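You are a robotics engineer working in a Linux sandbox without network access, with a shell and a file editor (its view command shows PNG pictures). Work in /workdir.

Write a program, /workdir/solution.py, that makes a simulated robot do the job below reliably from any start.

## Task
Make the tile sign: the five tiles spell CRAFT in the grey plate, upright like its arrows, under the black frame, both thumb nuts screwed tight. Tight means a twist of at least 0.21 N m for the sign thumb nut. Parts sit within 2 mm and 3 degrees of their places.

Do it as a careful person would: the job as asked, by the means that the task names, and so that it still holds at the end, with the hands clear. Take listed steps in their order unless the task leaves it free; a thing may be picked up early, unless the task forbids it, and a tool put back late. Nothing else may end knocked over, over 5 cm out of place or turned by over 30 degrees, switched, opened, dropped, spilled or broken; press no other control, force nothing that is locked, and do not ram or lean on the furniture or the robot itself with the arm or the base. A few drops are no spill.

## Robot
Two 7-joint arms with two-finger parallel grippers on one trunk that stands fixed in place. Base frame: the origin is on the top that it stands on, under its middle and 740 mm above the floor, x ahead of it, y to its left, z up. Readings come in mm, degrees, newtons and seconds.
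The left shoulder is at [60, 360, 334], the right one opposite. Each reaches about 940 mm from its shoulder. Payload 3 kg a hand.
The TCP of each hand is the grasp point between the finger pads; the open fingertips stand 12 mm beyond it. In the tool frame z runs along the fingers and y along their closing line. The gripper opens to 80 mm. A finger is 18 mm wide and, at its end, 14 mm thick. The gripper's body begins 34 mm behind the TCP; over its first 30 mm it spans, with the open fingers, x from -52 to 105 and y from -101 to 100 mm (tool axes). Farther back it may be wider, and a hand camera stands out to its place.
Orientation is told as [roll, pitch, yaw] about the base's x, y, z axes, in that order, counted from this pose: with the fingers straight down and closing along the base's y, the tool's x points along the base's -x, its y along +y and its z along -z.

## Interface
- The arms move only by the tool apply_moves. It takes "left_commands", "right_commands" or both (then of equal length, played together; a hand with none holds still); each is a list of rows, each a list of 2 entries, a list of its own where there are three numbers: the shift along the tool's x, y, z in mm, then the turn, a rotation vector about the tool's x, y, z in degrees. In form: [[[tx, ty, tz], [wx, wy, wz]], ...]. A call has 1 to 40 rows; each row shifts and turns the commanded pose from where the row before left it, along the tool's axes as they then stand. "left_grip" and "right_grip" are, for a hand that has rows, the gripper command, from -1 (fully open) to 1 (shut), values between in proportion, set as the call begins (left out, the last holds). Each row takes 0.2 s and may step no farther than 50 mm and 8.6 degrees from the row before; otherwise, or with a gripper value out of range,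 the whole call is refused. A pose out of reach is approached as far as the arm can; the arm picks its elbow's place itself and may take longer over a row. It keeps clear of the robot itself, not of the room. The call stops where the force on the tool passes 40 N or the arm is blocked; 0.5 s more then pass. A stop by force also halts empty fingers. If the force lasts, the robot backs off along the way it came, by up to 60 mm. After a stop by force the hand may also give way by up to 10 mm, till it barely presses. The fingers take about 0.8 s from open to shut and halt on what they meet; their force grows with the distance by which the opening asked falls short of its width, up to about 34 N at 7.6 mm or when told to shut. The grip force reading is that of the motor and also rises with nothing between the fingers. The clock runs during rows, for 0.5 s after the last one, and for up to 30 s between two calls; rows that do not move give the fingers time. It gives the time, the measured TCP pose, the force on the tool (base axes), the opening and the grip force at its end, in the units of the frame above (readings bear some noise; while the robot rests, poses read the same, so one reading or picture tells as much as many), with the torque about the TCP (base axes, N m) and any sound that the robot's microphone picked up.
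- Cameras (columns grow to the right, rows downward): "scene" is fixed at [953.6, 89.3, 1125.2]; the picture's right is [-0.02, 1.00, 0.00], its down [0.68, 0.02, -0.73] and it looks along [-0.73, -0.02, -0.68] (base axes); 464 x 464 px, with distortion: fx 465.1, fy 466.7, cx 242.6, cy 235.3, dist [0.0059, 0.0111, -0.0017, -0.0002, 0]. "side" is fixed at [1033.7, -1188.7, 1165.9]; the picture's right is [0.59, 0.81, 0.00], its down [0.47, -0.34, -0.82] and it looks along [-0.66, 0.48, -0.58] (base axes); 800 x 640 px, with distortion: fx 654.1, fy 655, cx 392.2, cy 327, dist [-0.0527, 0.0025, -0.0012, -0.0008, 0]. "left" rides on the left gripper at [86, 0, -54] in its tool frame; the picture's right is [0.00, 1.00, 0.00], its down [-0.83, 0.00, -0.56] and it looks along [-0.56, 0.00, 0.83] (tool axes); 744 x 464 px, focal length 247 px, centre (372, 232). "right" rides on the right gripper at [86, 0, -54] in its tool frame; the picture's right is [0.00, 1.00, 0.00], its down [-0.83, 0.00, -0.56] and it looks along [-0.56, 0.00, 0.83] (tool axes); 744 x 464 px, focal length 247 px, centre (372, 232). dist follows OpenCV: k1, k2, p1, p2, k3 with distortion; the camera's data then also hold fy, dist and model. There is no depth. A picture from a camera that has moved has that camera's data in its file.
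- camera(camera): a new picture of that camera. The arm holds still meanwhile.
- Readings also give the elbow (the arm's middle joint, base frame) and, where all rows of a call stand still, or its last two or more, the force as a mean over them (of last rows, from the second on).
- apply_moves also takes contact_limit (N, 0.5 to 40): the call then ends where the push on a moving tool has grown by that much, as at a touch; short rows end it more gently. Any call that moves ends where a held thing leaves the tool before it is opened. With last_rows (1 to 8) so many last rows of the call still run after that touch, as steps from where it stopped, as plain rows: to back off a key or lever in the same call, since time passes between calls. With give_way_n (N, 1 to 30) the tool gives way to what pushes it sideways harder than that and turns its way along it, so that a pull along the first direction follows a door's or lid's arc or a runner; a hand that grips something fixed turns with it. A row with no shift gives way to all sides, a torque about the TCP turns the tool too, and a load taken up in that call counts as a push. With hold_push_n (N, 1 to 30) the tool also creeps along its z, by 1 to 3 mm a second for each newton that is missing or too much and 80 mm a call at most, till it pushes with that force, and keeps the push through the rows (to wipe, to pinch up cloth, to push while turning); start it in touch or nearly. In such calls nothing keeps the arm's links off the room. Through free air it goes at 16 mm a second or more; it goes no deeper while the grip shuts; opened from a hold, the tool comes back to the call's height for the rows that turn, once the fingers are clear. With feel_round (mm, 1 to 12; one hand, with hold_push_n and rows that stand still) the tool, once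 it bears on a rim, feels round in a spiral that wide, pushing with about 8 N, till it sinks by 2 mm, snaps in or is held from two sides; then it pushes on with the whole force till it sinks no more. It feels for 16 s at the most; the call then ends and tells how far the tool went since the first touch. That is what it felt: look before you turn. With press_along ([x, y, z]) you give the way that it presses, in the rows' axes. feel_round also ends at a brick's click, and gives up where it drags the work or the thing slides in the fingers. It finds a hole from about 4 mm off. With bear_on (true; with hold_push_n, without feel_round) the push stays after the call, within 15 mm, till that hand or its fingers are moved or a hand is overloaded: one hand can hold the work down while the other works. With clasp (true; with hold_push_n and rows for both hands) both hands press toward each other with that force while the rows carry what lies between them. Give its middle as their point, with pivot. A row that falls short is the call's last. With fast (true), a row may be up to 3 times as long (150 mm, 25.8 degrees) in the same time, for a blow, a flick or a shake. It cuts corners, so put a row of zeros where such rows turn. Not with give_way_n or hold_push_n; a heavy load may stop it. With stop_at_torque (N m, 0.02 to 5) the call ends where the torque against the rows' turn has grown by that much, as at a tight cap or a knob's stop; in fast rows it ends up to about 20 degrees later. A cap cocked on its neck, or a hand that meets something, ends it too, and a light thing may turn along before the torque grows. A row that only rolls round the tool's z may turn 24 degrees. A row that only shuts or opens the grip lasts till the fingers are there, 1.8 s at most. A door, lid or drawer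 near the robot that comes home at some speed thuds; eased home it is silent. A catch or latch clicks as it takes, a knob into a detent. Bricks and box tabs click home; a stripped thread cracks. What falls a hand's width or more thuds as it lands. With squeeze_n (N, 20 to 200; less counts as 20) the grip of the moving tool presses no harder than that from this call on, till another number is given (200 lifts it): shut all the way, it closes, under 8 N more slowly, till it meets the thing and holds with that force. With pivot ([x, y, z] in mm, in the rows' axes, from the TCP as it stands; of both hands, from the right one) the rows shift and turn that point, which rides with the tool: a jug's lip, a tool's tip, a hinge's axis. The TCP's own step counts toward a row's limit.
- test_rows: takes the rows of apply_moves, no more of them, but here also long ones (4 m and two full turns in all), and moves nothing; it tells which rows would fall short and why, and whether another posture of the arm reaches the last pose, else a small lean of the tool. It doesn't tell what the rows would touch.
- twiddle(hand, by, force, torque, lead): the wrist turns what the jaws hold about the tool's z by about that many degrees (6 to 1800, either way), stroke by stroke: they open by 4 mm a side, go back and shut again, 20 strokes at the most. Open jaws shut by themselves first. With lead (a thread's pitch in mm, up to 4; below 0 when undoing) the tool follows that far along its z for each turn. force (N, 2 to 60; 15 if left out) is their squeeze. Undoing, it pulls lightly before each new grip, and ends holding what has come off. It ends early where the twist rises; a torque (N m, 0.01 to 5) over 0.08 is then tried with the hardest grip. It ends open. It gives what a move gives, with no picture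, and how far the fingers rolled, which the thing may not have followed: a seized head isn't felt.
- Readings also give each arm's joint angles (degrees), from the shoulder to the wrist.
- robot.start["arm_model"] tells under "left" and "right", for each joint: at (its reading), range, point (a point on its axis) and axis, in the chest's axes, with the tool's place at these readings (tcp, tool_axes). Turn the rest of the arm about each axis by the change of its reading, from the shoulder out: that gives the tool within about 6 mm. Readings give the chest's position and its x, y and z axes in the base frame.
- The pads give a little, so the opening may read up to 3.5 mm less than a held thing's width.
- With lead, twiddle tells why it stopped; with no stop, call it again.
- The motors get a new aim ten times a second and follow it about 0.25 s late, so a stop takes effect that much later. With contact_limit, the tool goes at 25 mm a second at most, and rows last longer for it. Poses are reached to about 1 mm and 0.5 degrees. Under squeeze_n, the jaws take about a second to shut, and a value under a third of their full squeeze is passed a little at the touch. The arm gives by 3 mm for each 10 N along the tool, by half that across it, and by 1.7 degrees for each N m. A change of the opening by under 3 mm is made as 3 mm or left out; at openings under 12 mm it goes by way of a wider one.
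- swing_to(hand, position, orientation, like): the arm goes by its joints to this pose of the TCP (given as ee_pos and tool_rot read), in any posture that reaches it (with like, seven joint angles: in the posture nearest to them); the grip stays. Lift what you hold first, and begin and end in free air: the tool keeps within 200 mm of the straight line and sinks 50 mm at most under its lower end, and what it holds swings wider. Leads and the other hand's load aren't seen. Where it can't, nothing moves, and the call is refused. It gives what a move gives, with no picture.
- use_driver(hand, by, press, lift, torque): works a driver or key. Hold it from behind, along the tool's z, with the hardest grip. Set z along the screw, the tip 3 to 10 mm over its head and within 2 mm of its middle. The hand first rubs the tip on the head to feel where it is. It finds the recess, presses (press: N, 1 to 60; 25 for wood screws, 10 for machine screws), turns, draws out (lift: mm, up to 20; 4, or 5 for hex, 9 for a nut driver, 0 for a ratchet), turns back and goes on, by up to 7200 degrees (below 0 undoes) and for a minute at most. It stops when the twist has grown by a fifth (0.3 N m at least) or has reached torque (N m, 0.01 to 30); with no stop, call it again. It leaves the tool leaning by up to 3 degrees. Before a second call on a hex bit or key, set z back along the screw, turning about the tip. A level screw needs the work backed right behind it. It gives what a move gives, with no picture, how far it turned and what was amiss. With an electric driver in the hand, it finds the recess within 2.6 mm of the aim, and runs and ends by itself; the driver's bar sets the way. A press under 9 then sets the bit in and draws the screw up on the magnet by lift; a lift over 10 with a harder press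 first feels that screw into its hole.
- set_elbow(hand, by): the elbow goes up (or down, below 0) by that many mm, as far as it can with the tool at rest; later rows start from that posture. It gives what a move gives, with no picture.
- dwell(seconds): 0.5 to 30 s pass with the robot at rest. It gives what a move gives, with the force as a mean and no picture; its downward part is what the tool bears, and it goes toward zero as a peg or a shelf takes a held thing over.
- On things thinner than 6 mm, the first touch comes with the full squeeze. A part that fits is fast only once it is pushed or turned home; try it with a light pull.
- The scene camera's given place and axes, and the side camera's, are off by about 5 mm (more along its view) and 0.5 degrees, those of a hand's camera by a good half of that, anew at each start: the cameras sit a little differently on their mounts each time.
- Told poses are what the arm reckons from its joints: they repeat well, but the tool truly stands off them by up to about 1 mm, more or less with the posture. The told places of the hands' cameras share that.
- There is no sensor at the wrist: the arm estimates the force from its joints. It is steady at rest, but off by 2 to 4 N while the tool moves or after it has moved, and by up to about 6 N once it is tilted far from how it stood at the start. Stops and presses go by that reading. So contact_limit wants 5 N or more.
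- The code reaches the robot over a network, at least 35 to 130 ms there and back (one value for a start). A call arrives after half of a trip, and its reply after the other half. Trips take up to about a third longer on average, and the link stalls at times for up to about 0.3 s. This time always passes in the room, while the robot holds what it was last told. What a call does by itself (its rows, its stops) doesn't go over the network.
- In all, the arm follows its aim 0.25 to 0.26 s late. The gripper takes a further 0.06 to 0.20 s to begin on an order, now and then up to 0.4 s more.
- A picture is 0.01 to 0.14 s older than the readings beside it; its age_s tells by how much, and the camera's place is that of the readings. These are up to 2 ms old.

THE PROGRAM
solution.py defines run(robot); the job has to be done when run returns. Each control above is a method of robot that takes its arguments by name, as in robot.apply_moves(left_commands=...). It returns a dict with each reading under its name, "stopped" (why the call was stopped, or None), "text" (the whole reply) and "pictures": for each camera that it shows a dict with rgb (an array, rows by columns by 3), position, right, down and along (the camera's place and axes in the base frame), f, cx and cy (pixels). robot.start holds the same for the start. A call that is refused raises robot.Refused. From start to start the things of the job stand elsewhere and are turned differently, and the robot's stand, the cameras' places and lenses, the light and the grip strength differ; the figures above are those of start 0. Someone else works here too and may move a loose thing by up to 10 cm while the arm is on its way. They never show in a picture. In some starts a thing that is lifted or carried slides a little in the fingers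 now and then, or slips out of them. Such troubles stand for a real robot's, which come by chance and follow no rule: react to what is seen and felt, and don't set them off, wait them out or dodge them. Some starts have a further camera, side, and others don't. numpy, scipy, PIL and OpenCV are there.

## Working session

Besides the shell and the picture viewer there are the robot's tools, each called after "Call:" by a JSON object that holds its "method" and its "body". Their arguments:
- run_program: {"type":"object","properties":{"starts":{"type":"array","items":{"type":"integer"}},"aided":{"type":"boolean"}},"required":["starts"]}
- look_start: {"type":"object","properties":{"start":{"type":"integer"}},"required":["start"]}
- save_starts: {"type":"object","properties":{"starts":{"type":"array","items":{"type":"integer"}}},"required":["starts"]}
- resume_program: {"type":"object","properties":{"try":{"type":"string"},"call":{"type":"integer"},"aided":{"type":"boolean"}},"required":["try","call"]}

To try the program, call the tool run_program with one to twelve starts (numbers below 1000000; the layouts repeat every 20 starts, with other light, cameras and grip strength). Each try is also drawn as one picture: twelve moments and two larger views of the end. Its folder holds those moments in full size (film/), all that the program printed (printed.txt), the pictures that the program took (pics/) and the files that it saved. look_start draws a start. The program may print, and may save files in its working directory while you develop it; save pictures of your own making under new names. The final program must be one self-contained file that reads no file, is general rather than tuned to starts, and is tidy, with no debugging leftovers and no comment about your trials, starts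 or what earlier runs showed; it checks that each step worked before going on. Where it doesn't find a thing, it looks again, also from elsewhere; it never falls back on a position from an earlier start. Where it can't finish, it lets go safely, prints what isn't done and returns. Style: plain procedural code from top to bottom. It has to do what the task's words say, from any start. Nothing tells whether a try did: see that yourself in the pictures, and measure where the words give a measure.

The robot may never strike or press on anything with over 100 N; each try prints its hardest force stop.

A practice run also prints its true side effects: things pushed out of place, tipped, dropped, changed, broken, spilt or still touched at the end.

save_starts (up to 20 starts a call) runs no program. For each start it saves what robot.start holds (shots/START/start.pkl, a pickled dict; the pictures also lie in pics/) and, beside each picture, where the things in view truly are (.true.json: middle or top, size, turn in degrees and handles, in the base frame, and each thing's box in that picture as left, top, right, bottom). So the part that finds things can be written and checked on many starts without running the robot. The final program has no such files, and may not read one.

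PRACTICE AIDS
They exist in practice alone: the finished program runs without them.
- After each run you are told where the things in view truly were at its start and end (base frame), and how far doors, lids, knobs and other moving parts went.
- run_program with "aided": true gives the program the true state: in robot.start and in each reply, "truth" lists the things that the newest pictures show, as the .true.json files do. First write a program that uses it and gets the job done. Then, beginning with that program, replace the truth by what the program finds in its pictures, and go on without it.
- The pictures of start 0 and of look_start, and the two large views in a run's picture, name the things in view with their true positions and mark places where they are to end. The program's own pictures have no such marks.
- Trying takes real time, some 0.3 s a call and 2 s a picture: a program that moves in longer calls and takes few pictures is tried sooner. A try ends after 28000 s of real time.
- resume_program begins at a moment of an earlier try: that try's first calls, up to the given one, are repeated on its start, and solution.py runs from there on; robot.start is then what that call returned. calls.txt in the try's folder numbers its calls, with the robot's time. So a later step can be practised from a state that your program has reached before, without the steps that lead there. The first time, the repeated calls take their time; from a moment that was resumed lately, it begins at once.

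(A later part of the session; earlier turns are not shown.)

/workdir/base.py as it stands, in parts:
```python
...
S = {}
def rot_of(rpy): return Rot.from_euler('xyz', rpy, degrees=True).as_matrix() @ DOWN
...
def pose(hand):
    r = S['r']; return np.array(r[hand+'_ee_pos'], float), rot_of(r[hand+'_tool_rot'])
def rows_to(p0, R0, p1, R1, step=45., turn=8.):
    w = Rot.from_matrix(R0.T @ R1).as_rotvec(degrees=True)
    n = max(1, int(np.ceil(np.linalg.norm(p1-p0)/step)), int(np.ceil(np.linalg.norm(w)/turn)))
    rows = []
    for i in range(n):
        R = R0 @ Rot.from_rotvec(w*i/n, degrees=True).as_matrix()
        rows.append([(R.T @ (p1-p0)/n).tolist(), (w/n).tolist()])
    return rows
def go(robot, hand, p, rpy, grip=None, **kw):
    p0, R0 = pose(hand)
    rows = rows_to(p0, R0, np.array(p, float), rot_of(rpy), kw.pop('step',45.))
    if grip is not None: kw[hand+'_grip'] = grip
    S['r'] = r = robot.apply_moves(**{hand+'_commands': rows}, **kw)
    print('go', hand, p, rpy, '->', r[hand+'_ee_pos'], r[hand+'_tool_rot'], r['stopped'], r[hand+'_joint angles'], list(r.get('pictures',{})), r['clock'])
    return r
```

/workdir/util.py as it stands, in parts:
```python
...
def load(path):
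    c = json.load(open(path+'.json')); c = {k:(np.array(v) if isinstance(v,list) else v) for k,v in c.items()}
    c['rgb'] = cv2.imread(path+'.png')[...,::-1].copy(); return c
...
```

View /workdir/v/a.png

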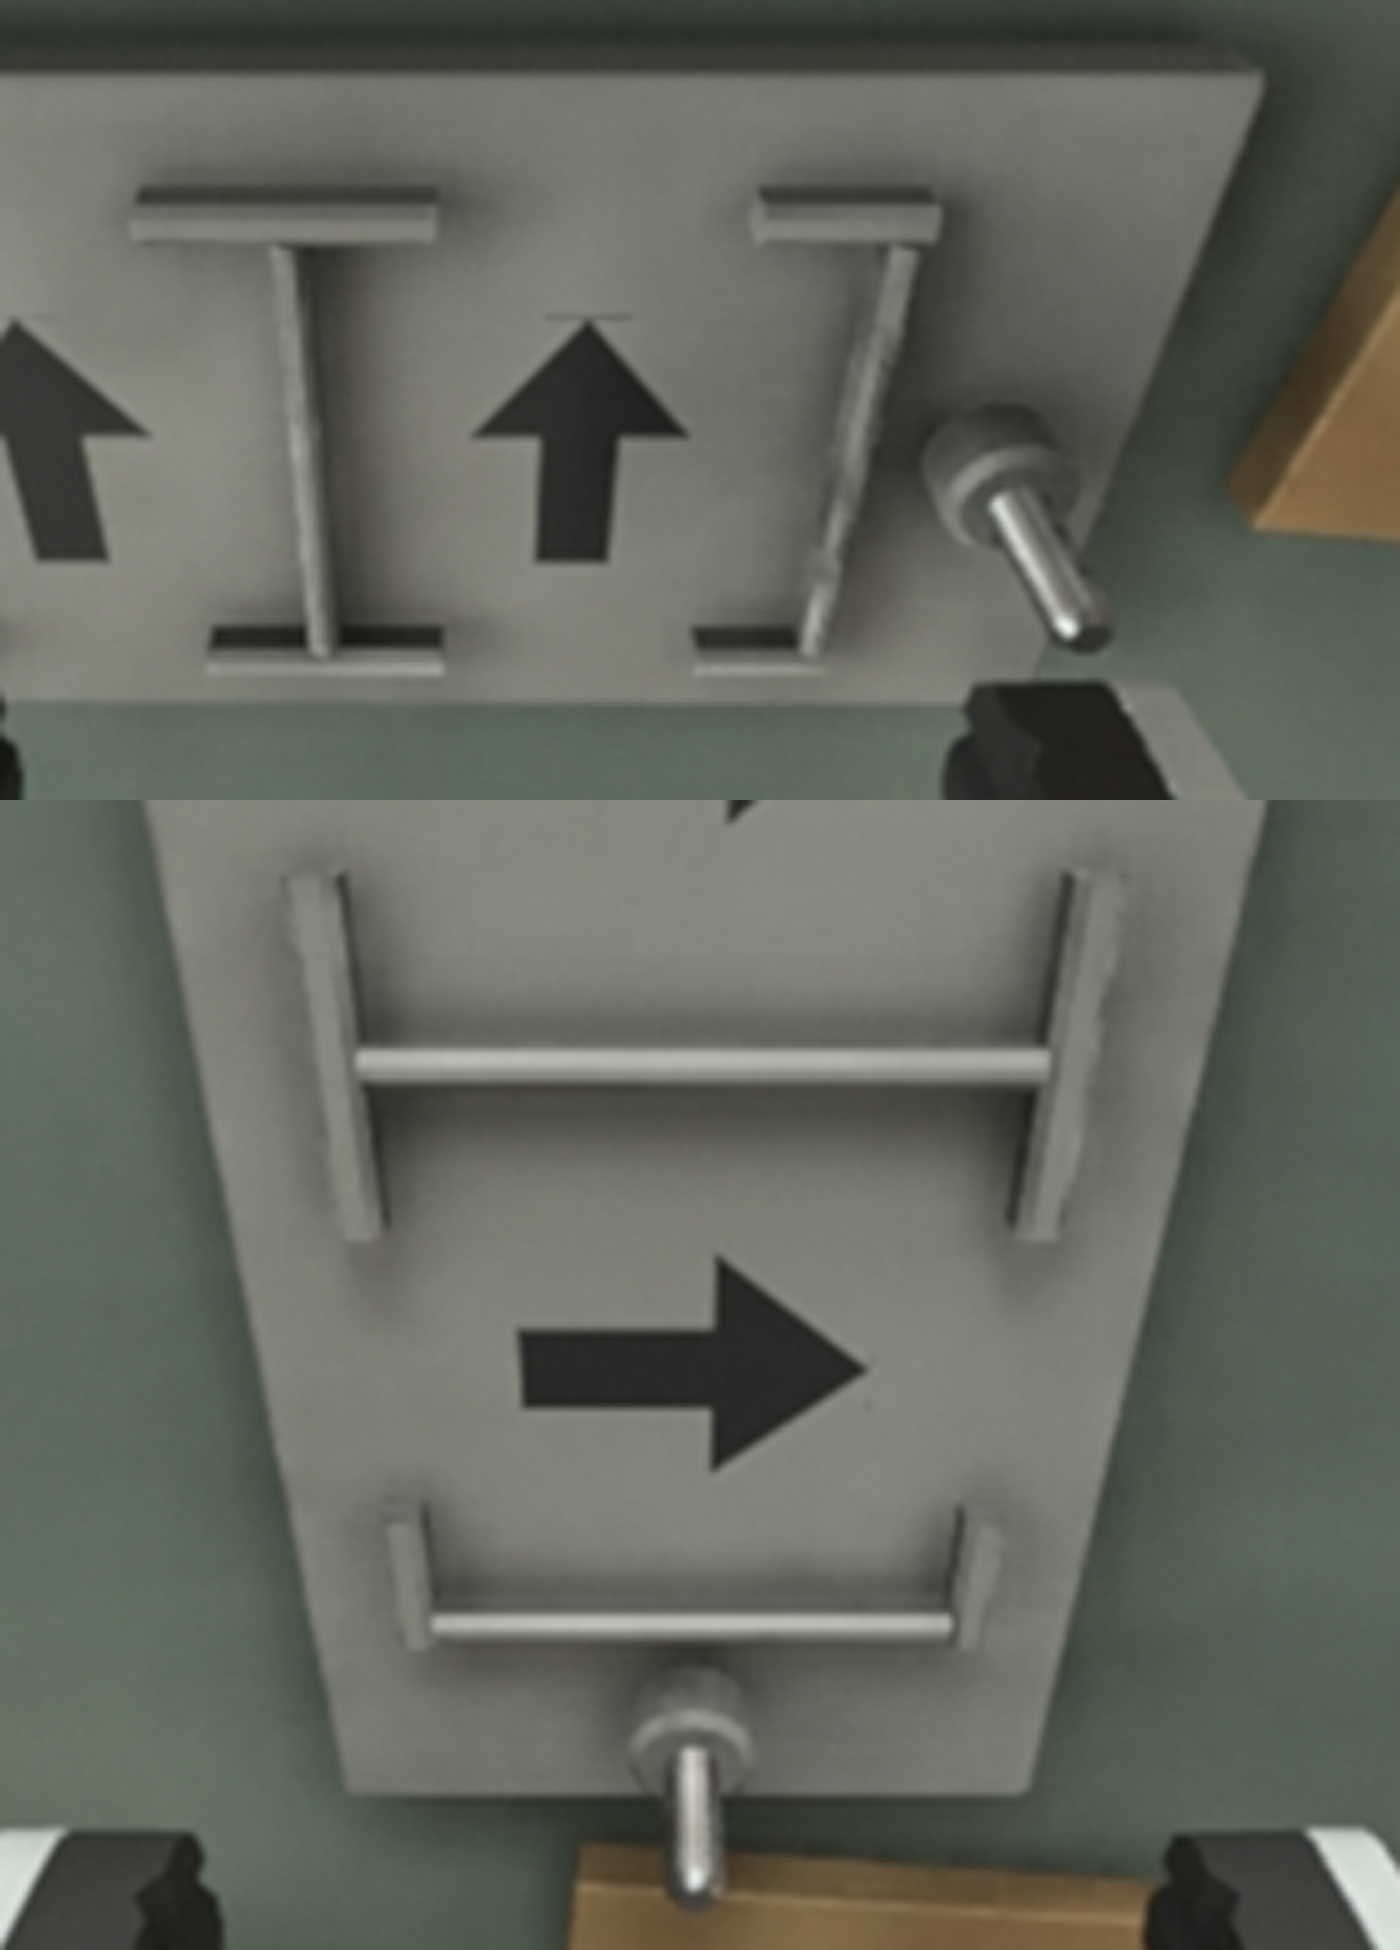

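```bash
cd /workdir; cat > kin.py <<'EOF'
import numpy as np, pickle, json
from scipy.spatial.transform import Rotation as Rot
DOWN=np.diag([-1.,1,-1])
LO=np.array([-164,-99,-164,6,-164,-33,-209.]); HI=np.array([164,99,164,174,164,179,119.])
SH={'left':np.array([60,360,334.]),'right':np.array([60,-360,334.])}
def rz(a):
    a=np.radians(a); c,s,o=np.cos(a),np.sin(a),np.zeros_like(a)
    return np.stack([np.stack([c,-s,o],-1),np.stack([s,c,o],-1),np.stack([o,o,o+1],-1)],-2)
def ry(a):
    a=np.radians(a); c,s,o=np.cos(a),np.sin(a),np.zeros_like(a)
    return np.stack([np.stack([c,o,s],-1),np.stack([o,o+1,o],-1),np.stack([-s,o,c],-1)],-2)
def sg(h): return np.array([-1,1,-1,1,-1,1,-1.]) if h=='left' else np.ones(7)
def fk(h,q):
    q=np.asarray(q,float)*sg(h)
    R3=rz(q[...,0])@ry(q[...,1])@rz(q[...,2]); E=SH[h]+R3@[82.5,0,316]
    R4=R3@ry(q[...,3]); W=E+R4@[-82.5,0,384]; R6=R4@rz(q[...,4])@ry(q[...,5])
    return E,W,W+R6@[-88,0,207],R6@rz(q[...,6])
def ik(h,p,R,step=1.):
    q7=np.arange(LO[6],HI[6],step)*sg(h)[6]
    R6=R@rz(-q7); u=np.einsum('nij,ni->nj',R6,p-SH[h])-[-88,0,207]
    a=np.hypot(82.5,316); b=np.hypot(82.5,384); off=np.degrees(np.arctan2(82.5,316)+np.arctan2(82.5,384))
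    with np.errstate(invalid='ignore'):
        q4=np.degrees(np.arccos(((u**2).sum(1)-a*a-b*b)/(2*a*b)))+off
        v=ry(-q4)@[82.5,0,316]+[-82.5,0,384]
        half=np.degrees(np.arccos(v[:,2]/np.hypot(u[:,0],u[:,2])))
    out=[]
    for s in (1,-1):
        q6=np.degrees(np.arctan2(-u[:,0],u[:,2]))+s*half
        u5=np.einsum('nij,nj->ni',ry(q6),u)
        q5=np.degrees(np.arctan2(0*v[:,0],v[:,0])-np.arctan2(u5[:,1],u5[:,0]))
        R3=R6@ry(-q6)@rz(-q5)@ry(-q4)
        for t in (1,-1):
            q=np.stack([np.degrees(np.arctan2(t*R3[:,1,2],t*R3[:,0,2])),t*np.degrees(np.arccos(np.clip(R3[:,2,2],-1,1))),np.degrees(np.arctan2(t*R3[:,2,1],-t*R3[:,2,0])),q4,q5,q6,q7],1)*sg(h)
            q[:,:6]=(q[:,:6]+180)%360-180
            out.append(q)
    q=np.vstack(out)
    return q[((q>LO)&(q<HI)).all(1)]
def layout(s):
    T={}
    for c in ('scene','side'):
        for t in json.load(open(f'shots/{s}/pics/000_{c}.true.json'))['things']:
            if 'size' in t: T[(t['name'],tuple(t['centre']))]=t
    return list(T.values())
if __name__=='__main__':
    d=pickle.load(open('shots/3/start.pkl','rb'))
    for h in ('left','right'):
        print(fk(h,d[h+'_joint angles']),d[h+'_ee_pos'],d[h+'_elbow'])
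        q=ik(h,*fk(h,d[h+'_joint angles'])[2:]); print(q[np.argmin(np.abs(q-d[h+'_joint angles']).sum(1))],d[h+'_joint angles'])
    for r in range(140,360,20):
        q=np.vstack([ik('right',np.array([60+r,-360,28.]),rz(np.array(y*1.))@DOWN) for y in (0,180)])
        if len(q):
            E=fk('right',q)[0]; m=np.minimum(q-LO,HI-q)[:,:6].min(1)
            i=np.argmax(E[:,2]-1000*(m<2)); j=np.argmax(m)
            print(r,len(q),np.round(q[i]),np.round(E[i]),'|',np.round(q[j]),np.round(E[j]))
    for s in range(20):
        print(s,' '.join(f"{t['name'].split()[0] if 'tile' in t['name'] else t['name'].split()[-1]}:{np.hypot(*(np.array(t['centre'])-SH['left'])[:2]):.0f}/{np.hypot(*(np.array(t['centre'])-SH['right'])[:2]):.0f}" for t in sorted(layout(s),key=lambda t:t['name']) if 'board' not in t['name']))
EOF
python3 kin.py
```

```text
(array([171.5439622 , 283.19226228, 631.18809855]), array([471.14937068,  56.40055218, 516.88862594]), array([541.12706346,   2.6950549 , 309.97839885]), array([[-9.99996780e-01,  2.53621775e-03,  8.80408958e-05],
       [ 2.53607719e-03,  9.99995565e-01, -1.56157364e-03],
       [-9.20009961e-05, -1.56134533e-03, -9.99998777e-01]])) [541.6, 3.2, 309.7] [172.0, 283.1, 631.0]Traceback (most recent call last):
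  File "/workdir/kin.py", line 48, in <module>
    q=ik(h,*fk(h,d[h+'_joint angles'])[2:]); print(q[np.argmin(np.abs(q-d[h+'_joint angles']).sum(1))],d[h+'_joint angles'])
  File "/workdir/kin.py", line 20, in ik
    R6=R@rz(-q7); u=np.einsum('nij,ni->nj',R6,p-SH[h])-[-88,0,207]
                    ~~~~~~~~~^^^^^^^^^^^^^^^^^^^^^^^^^
    return c_einsum(*operands, **kwargs)
ValueError: einstein sum subscripts string contains too many subscripts for operand 1
```

```bash
cd /workdir; sed -i "s/np.einsum('nij,ni->nj',R6,p-SH\[h\])/(p-SH[h])@R6/" kin.py; python3 kin.py
```

```text
(array([171.5439622 , 283.19226228, 631.18809855]), array([471.14937068,  56.40055218, 516.88862594]), array([541.12706346,   2.6950549 , 309.97839885]), array([[-9.99996780e-01,  2.53621775e-03,  8.80408958e-05],
       [ 2.53607719e-03,  9.99995565e-01, -1.56157364e-03],
       [-9.20009961e-05, -1.56134533e-03, -9.99998777e-01]])) [541.6, 3.2, 309.7] [172.0, 283.1, 631.0]
[ 32.30907315   9.87754819   4.51140706 109.20093949  -0.80625975
  60.89634304  37.        ] [30.9, 9.9, 6.0, 109.2, -1.1, 60.9, 37.2]
(array([ -80.7580432 , -352.50287687,  628.60688454]), array([ 302.19149519, -377.76391943,  545.09771873]), array([ 389.99365095, -383.61395967,  338.09636977]), array([[-9.99999641e-01, -8.42652949e-04, -9.26202057e-05],
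       [-8.42542652e-04,  9.99998944e-01, -1.18450397e-03],
       [ 9.36182337e-05, -1.18442551e-03, -9.99999294e-01]])) [390.2, -383.4, 338.4] [-81.1, -352.0, 628.9]
[-3.92544574e+00 -4.01979890e+01 -1.21354890e-01  1.54600440e+02
 -1.60758908e-01  6.55981089e+01 -4.00000000e+00] [-3.4, -40.2, -0.6, 154.6, -0.5, 65.6, -3.7]
140 182 [  37.   13.  -14.  172.  145.    6. -122.] [ 191. -286.  624.] | [  18.   13.   -4.  169.  159.    3. -145.] [ 208. -318.  622.]
160 275 [  46.   14.  -20.  172.  133.    6. -107.] [ 184. -272.  623.] | [  14.   14.   -1.  166.  156.    1. -143.] [ 214. -323.  620.]
180 351 [  44.   14.  -19.  170.  126.    5. -100.] [ 187. -273.  622.] | [  10.   15.    3.  163.  153.   -1. -141.] [ 220. -328.  617.]
200 415 [ 41.  14. -17. 169. 118.   5. -93.] [ 191. -276.  621.] | [   6.   17.    6.  160.  150.   -4. -138.] [ 227. -334.  614.]
220 539 [ 37.  14. -14. 167. 110.   4. -86.] [ 197. -281.  620.] | [   1.   18.   11.  157.  147.   -6. -136.] [ 234. -342.  610.]
240 719 [ 28.  15.  -6. 166. 101.   2. -79.] [ 205. -294.  619.] | [  -4.   20.   15.  154.  144.   -8. -134.] [ 242. -351.  605.]
260 651 [-13.  14.  27. 172.  55.  -8. -41.] [ 214. -357.  622.] | [  -8.   21.   19.  151.  142.  -11. -133.] [ 250. -361.  600.]
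280 740 [ -4.  13.  12. 172.  30.  -5. -22.] [ 210. -352.  624.] | [  11.   23.  -20.  147. -144.  -13.  -43.] [ 259. -351.  593.]
300 687 [  0.  13.   0. 170.   0.  -3.   0.] [ 212. -360.  623.] | [  12.   26.  -21.  143. -146.  -16.  -39.] [ 267. -344.  586.]
320 658 [  0.  14.   0. 167.   0.  -1.   0.] [ 217. -360.  620.] | [ 89.  47. -65. 158.  92.  41. -60.] [ 139. -108.  526.]
340 620 [  0.  15.   0. 164.   0.   1.   0.] [ 222. -360.  617.] | [ 94.  62. -69. 155.  96.  56. -58.] [118. -63. 457.]
0 blue:180/769 green:735/169 purple:645/173 red:180/680 frame:369/401 plate:425/495 nut:765/291 nut:255/802 yellow:649/261
1 blue:253/676 green:837/218 purple:750/199 red:313/605 frame:482/322 plate:537/441 nut:889/322 nut:348/759 yellow:780/289
2 blue:773/295 green:342/826 purple:342/743 red:693/315 frame:462/546 plate:378/449 nut:255/831 nut:664/218 yellow:253/711
3 blue:849/306 green:329/719 purple:348/634 red:771/308 frame:538/462 plate:464/357 nut:206/718 nut:736/197 yellow:264/609
4 blue:776/280 green:317/791 purple:332/712 red:693/294 frame:474/500 plate:386/430 nut:346/888 nut:657/238 yellow:248/672
5 blue:782/310 green:312/794 purple:322/712 red:700/322 frame:476/492 plate:378/433 nut:189/786 nut:717/210 yellow:236/676
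6 blue:236/775 green:708/171 purple:638/232 red:241/688 frame:399/430 plate:512/528 nut:777/272 nut:366/751 yellow:700/296
7 blue:243/838 green:674/241 purple:590/285 red:224/751 frame:348/485 plate:453/547 nut:702/169 nut:333/785 yellow:629/360
8 blue:847/311 green:327/717 purple:371/646 red:764/306 frame:559/449 plate:474/344 nut:230/691 nut:772/232 yellow:302/592
9 blue:246/795 green:755/250 purple:665/229 red:234/706 frame:382/457 plate:468/523 nut:803/310 nut:293/744 yellow:659/319
10 blue:286/909 green:661/230 purple:572/255 red:234/819 frame:295/518 plate:420/590 nut:678/344 nut:346/826 yellow:580/338
11 blue:244/830 green:680/209 purple:603/266 red:225/742 frame:353/465 plate:447/552 nut:724/262 nut:316/818 yellow:656/333
12 blue:253/865 green:628/241 purple:550/306 red:226/778 frame:307/508 plate:414/591 nut:693/294 nut:324/861 yellow:602/367
13 blue:265/877 green:636/257 purple:549/303 red:258/799 frame:281/513 plate:419/581 nut:683/306 nut:316/861 yellow:581/378
14 blue:858/314 green:303/741 purple:359/685 red:771/293 frame:559/481 plate:485/337 nut:223/698 nut:778/220 yellow:302/614
15 blue:835/315 green:335/721 purple:376/648 red:749/305 frame:568/475 plate:465/342 nut:227/709 nut:729/198 yellow:305/596
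16 blue:243/768 green:775/217 purple:686/213 red:238/679 frame:410/388 plate:503/491 nut:831/349 nut:306/749 yellow:705/302
17 blue:280/845 green:671/235 purple:585/277 red:255/756 frame:324/464 plate:421/558 nut:742/350 nut:355/759 yellow:620/353
18 blue:860/293 green:300/717 purple:343/644 red:791/308 frame:560/457 plate:464/365 nut:178/708 nut:718/194 yellow:277/593
19 blue:240/655 green:810/215 purple:721/198 red:288/570 frame:481/351 plate:548/433 nut:673/225 nut:342/624 yellow:743/288
```

```bash
cd /workdir; sed -n '1,/^def layout/p' kin.py | grep -v '^def layout' > kin0.py; cat base.py kin0.py > solution.py; cat >> solution.py <<'EOF'
def best(h,p,R,outside):
    q=ik(h,np.array(p,float),R)
    q=q[(np.abs(q[:,4])>110)==outside]
    if not len(q): return None
    m=np.minimum(q-LO,HI-q).min(1)
    return q[np.argmax(np.minimum(m,10)+0.1*fk(h,q)[0][:,2]-0.02*np.abs(q[:,0])-0.02*np.abs(q[:,2]))]
def swing(robot,h,p,rpy,q):
    try:
        S['r']=r=robot.swing_to(hand=h,position=[float(x) for x in p],orientation=[float(x) for x in rpy],**({} if q is None else {'like':[float(x) for x in q]}))
        print('swing',h,p,rpy,None if q is None else np.round(q),'->',r[h+'_ee_pos'],r[h+'_tool_rot'],r[h+'_joint angles'],r['stopped'],r['clock']); return True
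    except robot.Refused as e:
        print('swing',h,p,rpy,None if q is None else np.round(q),'REFUSED',e); return False
def test(robot,h,p,rpy,step=10):
    p0,R0=pose(h)
    r=robot.test_rows(**{h+'_commands':rows_to(p0,R0,np.array(p,float),rot_of(rpy),step)}); print('   test',p,rpy,r['text'])
def run(robot):
    S['r'] = robot.start
    for h,xy,yaws in (('left',(229,299),(-6,174)),('left',(238,388),(84,-96,-6,174)),('left',(300,360),(0,180,90,-90)),('right',(207,-268),(15,-165,105,-75)),('right',(229,-355),(15,-165,105,-75)),('right',(294,-245),(15,-165,105,-75))):
        for y in yaws:
            for outside in (True,False):
                q=best(h,[*xy,28],rot_of([0,0,y]),outside)
                if q is None: print('no ik',h,xy,y,outside); continue
                if swing(robot,h,[*xy,100],[0,0,y],q):
                    test(robot,h,[*xy,28],[0,0,y])
                    robot.camera(camera=h); robot.camera(camera='side')
                    go(robot,h,[*xy,160],[0,0,y])
        swing(robot,h,[450,360 if h=='left' else -360,300],[0,0,0],[0,-20,0,140,0,60,0])
EOF
```

```text
(no output)
```

Call:
{"method": "run_program", "body": {"starts": [0]}}

```text
start 0: the program ran to its end; ended at 122 s after 96 calls; force stops 0; side effects: none; picture: runs/004_start0/film.png
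truly, at the start (base frame, mm): sign plate middle [345.0, 45.0, 19.0], turned 90.0 degrees; purple letter tile middle [207.0, -268.0, 20.0], turned 105.0 degrees; green letter tile middle [229.0, -355.0, 20.0], turned -165.0 degrees; yellow letter tile middle [294.0, -245.0, 20.0], turned 105.0 degrees; red letter tile middle [229.0, 299.0, 20.0], turned -6.0 degrees; blue letter tile middle [238.0, 388.0, 20.0], turned 84.0 degrees; sign frame middle [196.0, 17.0, 23.0], turned 97.0 degrees; sign thumb nut middle [351.0, -348.0, 16.0], turned 149.0 degrees; sign thumb nut middle [312.0, 401.0, 16.0], turned 23.0 degrees; right tile board middle [278.0, 339.0, 8.0], turned 84.0 degrees
truly, at the end (base frame, mm): sign plate middle [345.0, 45.0, 19.0], turned 90.0 degrees; purple letter tile middle [207.0, -268.0, 20.0], turned 105.0 degrees; green letter tile middle [229.0, -355.0, 20.0], turned -165.0 degrees; yellow letter tile middle [294.0, -245.0, 20.0], turned 105.0 degrees; red letter tile middle [229.0, 299.0, 20.0], turned -6.0 degrees; blue letter tile middle [238.0, 388.0, 20.0], turned 84.0 degrees; sign frame middle [196.0, 17.0, 23.0], turned 97.0 degrees; sign thumb nut middle [351.0, -348.0, 16.0], turned 149.0 degrees; sign thumb nut middle [312.0, 401.0, 16.0], turned 23.0 degrees; right tile board middle [278.0, 339.0, 8.0], turned 84.0 degrees; left tile board middle [261.0, -300.0, 8.0], turned 105.0 degrees
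ng right [294, -245, 100] [0, 0, -165] [  9.  21.  32. 158. 111. -12.  94.] -> [294.1, -245.1, 100.2] [-0.1, 0.1, -164.9] [-32.8, 17.8, 70.1, 153.8, 138.6, -25.6, 59.7] None 70.1
   test [294, -245, 28] [0, 0, -165] every row is in reach
go right [294, -245, 160] [0, 0, -165] -> [293.7, -244.6, 159.5] [0.1, 0.0, -165.2] None [-66.4, 9.5, 98.8, 150.2, 162.3, -32.6, 32.9] [] 71.4
swing right [294, -245, 100] [0, 0, -165] [  10.   15.   -3.  165.  -87.   -1. -101.] -> [293.9, -244.9, 100.1] [0.1, -0.2, -164.9] [73.2, 13.4, -55.0, 151.4, -151.8, -23.5, -22.4] None 79.5
   test [294, -245, 28] [0, 0, -165] every row is in reach
go right [294, -245, 160] [0, 0, -165] -> [293.2, -245.6, 159.1] [-0.2, 0.1, -165.0] None [121.1, 8.7, -100.8, 150.4, -163.5, -32.2, -8.9] [] 81.0
swing right [294, -245, 100] [0, 0, 105] [   9.   21.   32.  158.  111.  -12. -176.] -> [293.3, -245.0, 100.3] [-0.1, 0.0, 105.1] [-39.4, 24.1, 79.1, 156.4, 126.1, -29.9, -196.6] None 88.5
   test [294, -245, 28] [0, 0, 105] every row is in reach
go right [294, -245, 160] [0, 0, 105] -> [294.0, -245.4, 130.6] [-0.1, 0.0, 105.1] None [-50.6, 21.5, 89.2, 154.2, 137.2, -32.8, -208.8] [] 89.8
swing right [294, -245, 100] [0, 0, 105] [ 10.  15.  -3. 165. -87.  -1. -11.] -> [294.0, -245.4, 100.3] [0.2, -0.2, 105.0] [74.0, 13.6, -56.8, 151.7, -150.1, -23.8, 65.3] None 97.4
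   test [294, -245, 28] [0, 0, 105] every row is in reach
go right [294, -245, 160] [0, 0, 105] -> [293.2, -244.3, 159.4] [-0.2, 0.2, 105.0] None [120.8, 9.0, -99.9, 150.2, -163.7, -32.2, 81.9] [] 98.8
swing right [294, -245, 100] [0, 0, -75] [  9.  21.  32. 158. 111. -12.   4.] -> [294.5, -244.8, 99.6] [0.2, -0.2, -74.7] [-35.7, 20.6, 74.5, 155.0, 132.1, -27.4, -23.0] None 106.5
   test [294, -245, 28] [0, 0, -75] every row is in reach
go right [294, -245, 160] [0, 0, -75] -> [293.5, -245.6, 159.8] [-0.2, -0.2, -75.1] None [-66.9, 9.3, 99.1, 150.2, 162.6, -32.7, -57.7] [] 107.9
swing right [294, -245, 100] [0, 0, -75] [  10.   15.   -3.  165.  -87.   -1. -191.] -> [293.7, -245.2, 100.4] [-0.1, 0.3, -75.2] [72.1, 13.0, -54.3, 151.5, -151.9, -23.4, -112.4] None 116.0
   test [294, -245, 28] [0, 0, -75] every row is in reach
go right [294, -245, 160] [0, 0, -75] -> [293.7, -244.9, 159.2] [-0.2, -0.3, -74.8] None [118.7, 8.9, -97.9, 150.0, -163.9, -32.5, -98.3] [] 117.5
swing right [450, -360, 300] [0, 0, 0] [  0 -20   0 140   0  60   0] -> [449.7, -360.1, 300.4] [-0.2, -0.2, 0.0] [-2.6, -25.8, 2.6, 149.9, 1.2, 55.7, -0.9] None 122.2
```

```bash
cd /workdir; grep -v '^go' runs/004_start0/printed.txt | cut -c1-330
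```

```text
swing left [229, 299, 100] [0, 0, -6] [  31.   15.    2.  164.  150.   -1. -123.] REFUSED it found no way there; nothing moved
no ik left (229, 299) -6 False
swing left [229, 299, 100] [0, 0, 174] [   8.   15.   -2.  164. -150.   -1.  -30.] REFUSED it found no way there; nothing moved
no ik left (229, 299) 174 False
swing left [450, 360, 300] [0, 0, 0] [  0 -20   0 140   0  60   0] -> [450.1, 360.0, 300.0] [0.0, -0.1, 0.1] [-2.0, -25.6, 2.0, 149.8, 1.0, 55.7, -0.7] None 1.5
swing left [238, 388, 100] [0, 0, 84] [  3.  15.   2. 164. 150.  -1. -61.] REFUSED it found no way there; nothing moved
no ik left (238, 388) 84 False
swing left [238, 388, 100] [0, 0, -96] [ -21.   15.   -2.  164. -150.   -1.   31.] REFUSED it found no way there; nothing moved
no ik left (238, 388) -96 False
swing left [238, 388, 100] [0, 0, -6] [   3.   15.    2.  164.  150.   -1. -151.] REFUSED it found no way there; nothing moved
no ik left (238, 388) -6 False
swing left [238, 388, 100] [0, 0, 174] [  3.  15.   2. 164. 150.  -1.  29.] REFUSED it found no way there; nothing moved
no ik left (238, 388) 174 False
swing left [450, 360, 300] [0, 0, 0] [  0 -20   0 140   0  60   0] -> [450.2, 359.9, 300.0] [0.0, 0.1, 0.0] [-2.0, -25.5, 1.9, 149.7, 1.0, 55.9, -0.8] None 2.6
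swing left [300, 360, 100] [0, 0, 0] [  2.  16.  17. 163. 110.  -5. -92.] -> [299.6, 359.7, 99.7] [0.0, -0.3, 0.0] [-59.8, 12.9, 70.1, 156.5, 146.2, -22.2, -138.4] None 6.8
   test [300, 360, 28] [0, 0, 0] every row is in reach
swing left [300, 360, 100] [0, 0, 0] [  7.  16.  12. 164. 106.  -3. -87.] -> [300.3, 359.7, 100.3] [-0.3, 0.0, 0.1] [-60.5, 13.5, 70.5, 156.2, 146.0, -22.7, -138.5] None 10.2
   test [300, 360, 28] [0, 0, 0] every row is in reach
swing left [300, 360, 100] [0, 0, 180] [  -2.   16.  -17.  163. -110.   -5.  -88.] -> [299.7, 360.0, 99.8] [0.3, -0.3, -179.8] [49.3, 10.4, -57.2, 154.8, -155.1, -21.7, -30.7] None 19.8
   test [300, 360, 28] [0, 0, 180] every row is in reach
swing left [300, 360, 100] [0, 0, 180] [  -7.   16.  -12.  164. -106.   -3.  -93.] -> [299.6, 360.2, 100.2] [0.1, 0.1, -179.9] [54.8, 11.2, -63.6, 155.5, -151.7, -21.7, -34.9] None 23.9
   test [300, 360, 28] [0, 0, 180] every row is in reach
swing left [300, 360, 100] [0, 0, 90] [  -2.   16.  -17.  163. -110.   -5. -178.] -> [299.7, 359.8, 99.9] [-0.1, -0.2, 90.1] [52.9, 10.8, -60.8, 155.2, -153.9, -21.5, -121.9] None 28.6
   test [300, 360, 28] [0, 0, 90] every row is in reach
swing left [300, 360, 100] [0, 0, 90] [  -7.   16.  -12.  164. -106.   -3. -183.] -> [299.9, 360.4, 99.8] [-0.2, 0.0, 89.9] [54.3, 11.2, -63.0, 155.5, -151.9, -21.5, -124.7] None 32.5
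   test [300, 360, 28] [0, 0, 90] every row is in reach
swing left [300, 360, 100] [0, 0, -90] [  -2.   16.  -17.  163. -110.   -5.    2.] -> [299.6, 360.0, 100.1] [-0.1, 0.1, -90.0] [57.0, 12.2, -66.2, 155.7, -149.7, -22.1, 52.9] None 39.0
   test [300, 360, 28] [0, 0, -90] every row is in reach
swing left [300, 360, 100] [0, 0, -90] [   7.   16.   12.  164.  106.   -3. -177.] -> [299.9, 359.5, 99.8] [0.0, 0.1, -90.1] [-71.2, 25.2, 86.0, 161.2, 121.8, -30.2, -201.3] None 48.2
   test [300, 360, 28] [0, 0, -90] every row is in reach
swing left [450, 360, 300] [0, 0, 0] [  0 -20   0 140   0  60   0] -> [450.2, 359.9, 299.8] [-0.2, 0.0, -0.2] [-3.3, -25.5, 3.1, 149.7, 1.8, 55.8, -1.7] None 54.9
swing right [207, -268, 100] [0, 0, 15] [  44.   15.    1.  164.  154.   -1. -124.] REFUSED it found no way there; nothing moved
no ik right (207, -268) 15 False
swing right [207, -268, 100] [0, 0, -165] [  20.   15.   -1.  164. -154.   -1.  -22.] REFUSED it found no way there; nothing moved
no ik right (207, -268) -165 False
swing right [207, -268, 100] [0, 0, 105] [  20.   15.   -1.  164. -154.   -1.   68.] REFUSED it found no way there; nothing moved
no ik right (207, -268) 105 False
swing right [207, -268, 100] [0, 0, -75] [  20.   15.   -1.  164. -154.   -1. -112.] REFUSED it found no way there; nothing moved
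no ik right (207, -268) -75 False
swing right [450, -360, 300] [0, 0, 0] [  0 -20   0 140   0  60   0] -> [449.9, -360.5, 299.8] [0.2, 0.1, 0.3] [-2.5, -25.6, 2.3, 149.7, 1.4, 55.9, -1.5] None 57.7
swing right [229, -355, 100] [0, 0, 15] [  14.   15.    0.  165.  155.   -0. -155.] REFUSED it found no way there; nothing moved
no ik right (229, -355) 15 False
swing right [229, -355, 100] [0, 0, -165] [ -10.   15.   -1.  165. -155.   -0.  -51.] REFUSED it found no way there; nothing moved
no ik right (229, -355) -165 False
swing right [229, -355, 100] [0, 0, 105] [ -10.   15.   -1.  165. -155.   -0.   39.] REFUSED it found no way there; nothing moved
no ik right (229, -355) 105 False
swing right [229, -355, 100] [0, 0, -75] [ -10.   15.   -1.  165. -155.   -0. -141.] REFUSED it found no way there; nothing moved
no ik right (229, -355) -75 False
swing right [450, -360, 300] [0, 0, 0] [  0 -20   0 140   0  60   0] -> [450.3, -360.2, 299.7] [0.1, 0.2, 0.3] [-2.5, -25.4, 2.3, 149.6, 1.4, 56.0, -1.4] None 58.8
swing right [294, -245, 100] [0, 0, 15] [  9.  21.  32. 158. 111. -12. -86.] -> [294.4, -244.8, 100.1] [-0.2, 0.2, 14.9] [-26.0, 15.3, 61.9, 152.2, 145.8, -24.6, -128.1] None 63.0
   test [294, -245, 28] [0, 0, 15] every row is in reach
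swing right [294, -245, 100] [0, 0, 15] [ 10.  15.  -3. 165. -87.  -1.  79.] REFUSED it found no way there; nothing moved
swing right [294, -245, 100] [0, 0, -165] [  9.  21.  32. 158. 111. -12.  94.] -> [294.1, -245.1, 100.2] [-0.1, 0.1, -164.9] [-32.8, 17.8, 70.1, 153.8, 138.6, -25.6, 59.7] None 70.1
   test [294, -245, 28] [0, 0, -165] every row is in reach
swing right [294, -245, 100] [0, 0, -165] [  10.   15.   -3.  165.  -87.   -1. -101.] -> [293.9, -244.9, 100.1] [0.1, -0.2, -164.9] [73.2, 13.4, -55.0, 151.4, -151.8, -23.5, -22.4] None 79.5
   test [294, -245, 28] [0, 0, -165] every row is in reach
swing right [294, -245, 100] [0, 0, 105] [   9.   21.   32.  158.  111.  -12. -176.] -> [293.3, -245.0, 100.3] [-0.1, 0.0, 105.1] [-39.4, 24.1, 79.1, 156.4, 126.1, -29.9, -196.6] None 88.5
   test [294, -245, 28] [0, 0, 105] every row is in reach
swing right [294, -245, 100] [0, 0, 105] [ 10.  15.  -3. 165. -87.  -1. -11.] -> [294.0, -245.4, 100.3] [0.2, -0.2, 105.0] [74.0, 13.6, -56.8, 151.7, -150.1, -23.8, 65.3] None 97.4
   test [294, -245, 28] [0, 0, 105] every row is in reach
swing right [294, -245, 100] [0, 0, -75] [  9.  21.  32. 158. 111. -12.   4.] -> [294.5, -244.8, 99.6] [0.2, -0.2, -74.7] [-35.7, 20.6, 74.5, 155.0, 132.1, -27.4, -23.0] None 106.5
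   test [294, -245, 28] [0, 0, -75] every row is in reach
swing right [294, -245, 100] [0, 0, -75] [  10.   15.   -3.  165.  -87.   -1. -191.] -> [293.7, -245.2, 100.4] [-0.1, 0.3, -75.2] [72.1, 13.0, -54.3, 151.5, -151.9, -23.4, -112.4] None 116.0
   test [294, -245, 28] [0, 0, -75] every row is in reach
swing right [450, -360, 300] [0, 0, 0] [  0 -20   0 140   0  60   0] -> [449.7, -360.1, 300.4] [-0.2, -0.2, 0.0] [-2.6, -25.8, 2.6, 149.9, 1.2, 55.7, -0.9] None 122.2
```

View /workdir/runs/004_start0/film.png

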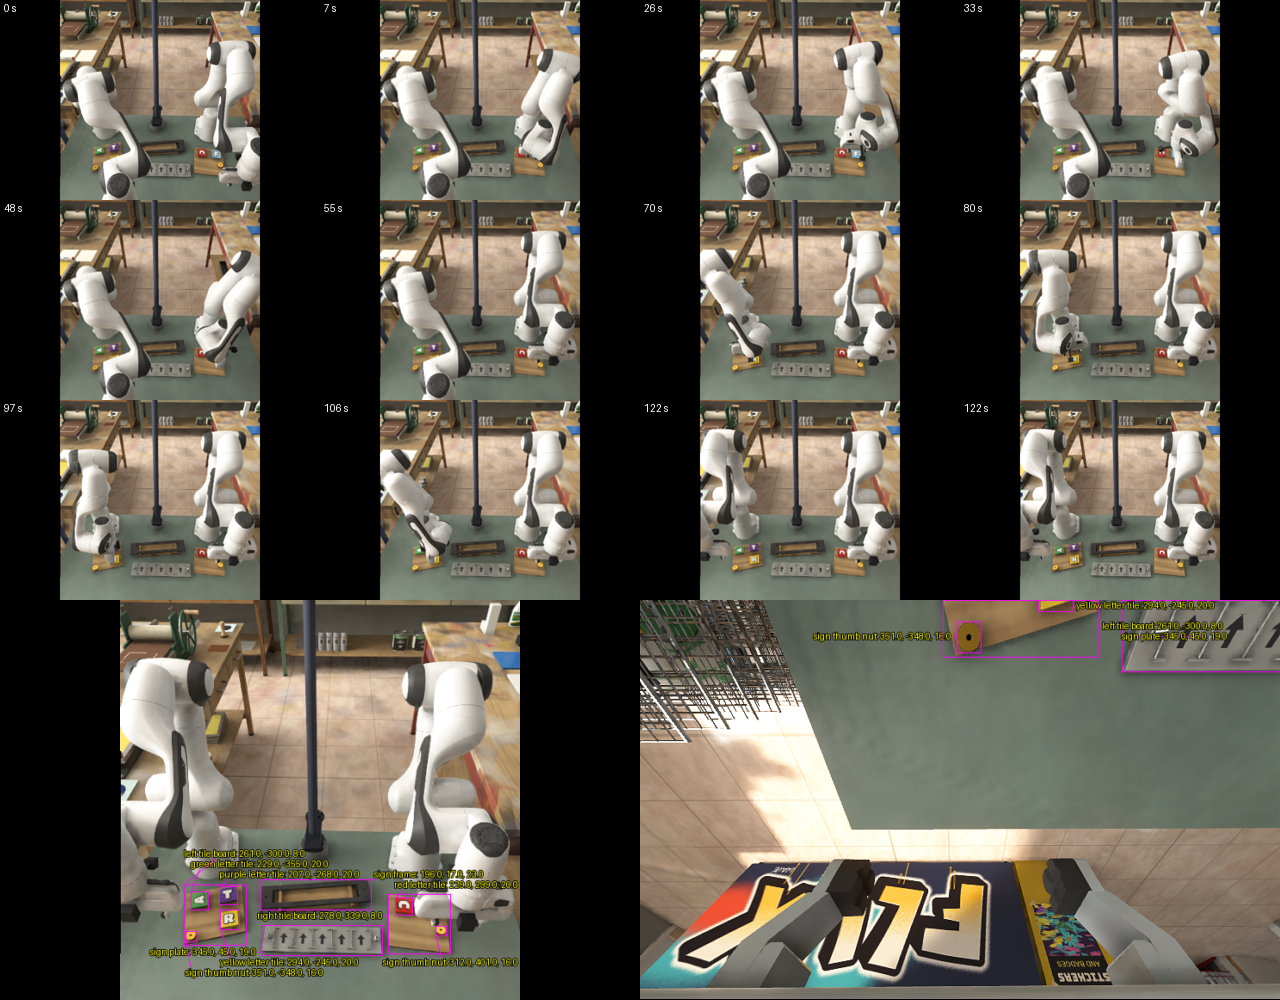

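```bash
cd /workdir; sed -n '1,/^def run/p' solution.py | grep -v '^def run' > ex.py; cp ex.py solution.py; cat >> solution.py <<'EOF'
def ask(robot,h,p,R):
    p0,R0=pose(h)
    w=Rot.from_matrix(R0.T@R).as_rotvec(degrees=True)
    t=robot.test_rows(**{h+'_commands':[[(R0.T@(np.array(p,float)-p0)).tolist(),w.tolist()]]})['text']
    S.setdefault('texts',{})[''.join(c for c in t if not c.isdigit())]=t
    return 'Y' if 'every row' in t else '.' if 'no clear posture' in t else 'p'
def run(robot):
    S['r'] = robot.start
    swing(robot,'left',[430,420,540],[0,0,0],[0,-20,0,110,0,90,0])
    swing(robot,'right',[450,-360,250],[0,0,0],[0,-20,0,140,0,60,0])
    for z in (28,90):
      for az in (0,35):
        print('near z',z,'az',az)
        for r in (170,185,200,215,230):
            p=[60+r*np.cos(np.radians(az)),-360+r*np.sin(np.radians(az)),z]
            print(r,''.join(ask(robot,'right',p,rot_of([0,0,az+y])) for y in range(0,360,45)))
    swing(robot,'right',[400,0,200],[0,0,0],[30,0,0,130,0,50,30])
    for az in (-35,0,20):
        print('far az',az)
        for r in (160,180,200,220):
            p=[60+r*np.cos(np.radians(az)),360+r*np.sin(np.radians(az)),28]
            print(r,np.round(p),''.join(ask(robot,'right',p,rot_of([0,0,y])) for y in range(0,360,45)))
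    for t in S['texts'].values(): print(t)
EOF
```

```text
(no output)
```

Call:
{"method": "run_program", "body": {"starts": [0], "aided": true}}

```text
start 0: the program ran to its end; ended at 28 s after 259 calls; force stops 0; side effects: none; picture: runs/005_start0/film.png
truly, at the start (base frame, mm): sign plate middle [345.0, 45.0, 19.0], turned 90.0 degrees; purple letter tile middle [207.0, -268.0, 20.0], turned 105.0 degrees; green letter tile middle [229.0, -355.0, 20.0], turned -165.0 degrees; yellow letter tile middle [294.0, -245.0, 20.0], turned 105.0 degrees; red letter tile middle [229.0, 299.0, 20.0], turned -6.0 degrees; blue letter tile middle [238.0, 388.0, 20.0], turned 84.0 degrees; sign frame middle [196.0, 17.0, 23.0], turned 97.0 degrees; sign thumb nut middle [351.0, -348.0, 16.0], turned 149.0 degrees; sign thumb nut middle [312.0, 401.0, 16.0], turned 23.0 degrees; right tile board middle [278.0, 339.0, 8.0], turned 84.0 degrees
truly, at the end (base frame, mm): sign plate middle [345.0, 45.0, 19.0], turned 90.0 degrees; purple letter tile middle [207.0, -268.0, 20.0], turned 105.0 degrees; green letter tile middle [229.0, -355.0, 20.0], turned -165.0 degrees; yellow letter tile middle [294.0, -245.0, 20.0], turned 105.0 degrees; red letter tile middle [229.0, 299.0, 20.0], turned -6.0 degrees; blue letter tile middle [238.0, 388.0, 20.0], turned 84.0 degrees; sign frame middle [196.0, 17.0, 23.0], turned 97.0 degrees; sign thumb nut middle [351.0, -348.0, 16.0], turned 149.0 degrees; sign thumb nut middle [312.0, 401.0, 16.0], turned 23.0 degrees; frame rest board middle [196.0, 17.0, 10.0], turned 97.0 degrees; first print browser page middle [237.0, 742.0, 553.0], turned to -44.0 degrees (shut -55.0, open 55.0); left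 tile board middle [261.0, -300.0, 8.0], turned 105.0 degrees; right tile board middle [278.0, 339.0, 8.0], turned 84.0 degrees; second print browser page middle [254.0, 807.0, 553.0], turned to -36.0 degrees (shut -55.0, open 55.0)
truly, parts that move: first print browser page turns from -55 (shut) to 55 (open) degrees: -44 at the start, -44 to -44 on the way, -44 at the end; second print browser page turns from -55 (shut) to 55 (open) degrees: -36 at the start, -36 to -36 on the way, -36 at the end
dy; short by 157.0 mm and 51.0 degrees; another posture of the arm reaches the last pose)
right hand would fall short: row 1 (row 1: the arm would meet the robot's body; short by 115.0 mm and 14.0 degrees; no clear posture reaches the last pose from here; it does with the tool turned by [-15.0, 3.0, 0.0] degrees about the base axes)
right hand would fall short: row 1 (row 1: joint 4 at its end (1 is at the shoulder); short by 114.0 mm and 21.0 degrees; no clear posture reaches the last pose from here; it does with the tool turned by [-9.0, 12.0, 0.0] degrees about the base axes)
right hand would fall short: row 1 (row 1: joint 4 at its end (1 is at the shoulder); short by 160.0 mm and 46.0 degrees; no clear posture reaches the last pose from here; it does with the tool turned by [3.0, 15.0, 0.0] degrees about the base axes)
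right hand would fall short: row 1 (row 1: joint 4 at its end (1 is at the shoulder); short by 69.0 mm and 24.0 degrees; another posture of the arm reaches the last pose)
every row is in reach
right hand would fall short: row 1 (row 1: joint 4, 7 at its end (1 is at the shoulder); short by 28.0 mm and 19.0 degrees; another posture of the arm reaches the last pose)
right hand would fall short: row 1 (row 1: the arm would meet the robot's body; short by 142.0 mm and 66.0 degrees; no clear posture reaches the last pose from here; it does with the tool turned by [-12.0, -9.0, 0.0] degrees about the base axes)
right hand would fall short: row 1 (row 1: the arm would meet the robot's body; short by 200.0 mm and 56.0 degrees; no clear posture reaches the last pose from here)
right hand would fall short: row 1 (row 1: the arm would meet the other arm; short by 142.0 mm and 26.0 degrees; no clear posture reaches the last pose from here; it does with the tool turned by [30.0, 0.0, 0.0] degrees about the base axes)
right hand would fall short: row 1 (row 1: the arm would meet the other arm; short by 91.0 mm and 19.0 degrees; another posture of the arm reaches the last pose)
right hand would fall short: row 1 (row 1: the arm would meet the other arm; short by 153.0 mm and 28.0 degrees; no clear posture reaches the last pose from here)
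right hand would fall short: row 1 (row 1: the arm is stretched; short by 24.0 mm and 7.0 degrees; no clear posture reaches the last pose from here)
right hand would fall short: row 1 (row 1: joint 7 at its end (1 is at the shoulder); short by 24.0 mm and 2.0 degrees; no clear posture reaches the last pose from here)
```

```bash
cd /workdir; cat runs/005_start0/printed.txt | cut -c1-330; tail -2 runs/005_start0/calls.txt
```

```text
swing left [430, 420, 540] [0, 0, 0] [  0 -20   0 110   0  90   0] -> [429.5, 420.4, 540.1] [0.0, 0.0, 0.0] [-9.7, -31.2, 0.3, 118.6, 0.2, 92.6, -9.4] None 1.9
swing right [450, -360, 250] [0, 0, 0] [  0 -20   0 140   0  60   0] -> [449.4, -359.7, 249.8] [0.3, 0.1, 0.2] [-12.2, -21.3, 12.5, 153.8, 6.5, 47.3, -5.1] None 4.4
near z 28 az 0
170 .p.pp...
185 .p.ppp.p
200 .p.ppp.p
215 YYYYpYYY
230 YYYYpYYY
near z 28 az 35
170 .p.pp...
185 .p.ppp.p
200 .p.ppp.p
215 pppppppp
230 YYYYYYYY
near z 90 az 0
170 ........
185 .p.ppp.p
200 .p.ppp.p
215 pppppppp
230 pppppppp
near z 90 az 35
170 ........
185 .p.ppp.p
200 .p.ppp.p
215 pppppppp
230 pppppppp
swing right [400, 0, 200] [0, 0, 0] [ 30   0   0 130   0  50  30] -> [399.7, 0.3, 199.9] [0.1, 0.2, -0.2] [34.6, 2.5, 12.0, 137.2, -0.5, 40.4, 47.2] None 20.1
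far az -35
160 [191. 268.  28.] ...Y....
180 [207. 257.  28.] ...Yp...
200 [224. 245.  28.] Y.YYp.p.
220 [240. 234.  28.] YYYYpppY
far az 0
160 [220. 360.  28.] ....p...
180 [240. 360.  28.] .Y.Ypp..
200 [260. 360.  28.] .Y.Ypp..
220 [280. 360.  28.] YYYYpppY
far az 20
160 [210. 415.  28.] ........
180 [229. 422.  28.] ........
200 [248. 428.  28.] ........
220 [267. 435.  28.] ........
right hand would fall short: row 1 (row 1: the arm would meet the robot's body; short by 252.0 mm and 93.0 degrees; no clear posture reaches the last pose from here; it does with the tool turned by [30.0, 0.0, 0.0] degrees about the base axes)
right hand would fall short: row 1 (row 1: the arm would meet the robot's body; short by 157.0 mm and 51.0 degrees; another posture of the arm reaches the last pose)
right hand would fall short: row 1 (row 1: the arm would meet the robot's body; short by 115.0 mm and 14.0 degrees; no clear posture reaches the last pose from here; it does with the tool turned by [-15.0, 3.0, 0.0] degrees about the base axes)
right hand would fall short: row 1 (row 1: joint 4 at its end (1 is at the shoulder); short by 114.0 mm and 21.0 degrees; no clear posture reaches the last pose from here; it does with the tool turned by [-9.0, 12.0, 0.0] degrees about the base axes)
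right hand would fall short: row 1 (row 1: joint 4 at its end (1 is at the shoulder); short by 160.0 mm and 46.0 degrees; no clear posture reaches the last pose from here; it does with the tool turned by [3.0, 15.0, 0.0] degrees about the base axes)
right hand would fall short: row 1 (row 1: joint 4 at its end (1 is at the shoulder); short by 69.0 mm and 24.0 degrees; another posture of the arm reaches the last pose)
every row is in reach
right hand would fall short: row 1 (row 1: joint 4, 7 at its end (1 is at the shoulder); short by 28.0 mm and 19.0 degrees; another posture of the arm reaches the last pose)
right hand would fall short: row 1 (row 1: the arm would meet the robot's body; short by 142.0 mm and 66.0 degrees; no clear posture reaches the last pose from here; it does with the tool turned by [-12.0, -9.0, 0.0] degrees about the base axes)
right hand would fall short: row 1 (row 1: the arm would meet the robot's body; short by 200.0 mm and 56.0 degrees; no clear posture reaches the last pose from here)
right hand would fall short: row 1 (row 1: the arm would meet the other arm; short by 142.0 mm and 26.0 degrees; no clear posture reaches the last pose from here; it does with the tool turned by [30.0, 0.0, 0.0] degrees about the base axes)
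right hand would fall short: row 1 (row 1: the arm would meet the other arm; short by 91.0 mm and 19.0 degrees; another posture of the arm reaches the last pose)
right hand would fall short: row 1 (row 1: the arm would meet the other arm; short by 153.0 mm and 28.0 degrees; no clear posture reaches the last pose from here)
right hand would fall short: row 1 (row 1: the arm is stretched; short by 24.0 mm and 7.0 degrees; no clear posture reaches the last pose from here)
right hand would fall short: row 1 (row 1: joint 7 at its end (1 is at the shoulder); short by 24.0 mm and 2.0 degrees; no clear posture reaches the last pose from here)
258 28.1 s test_rows
259 28.2 s test_rows
```

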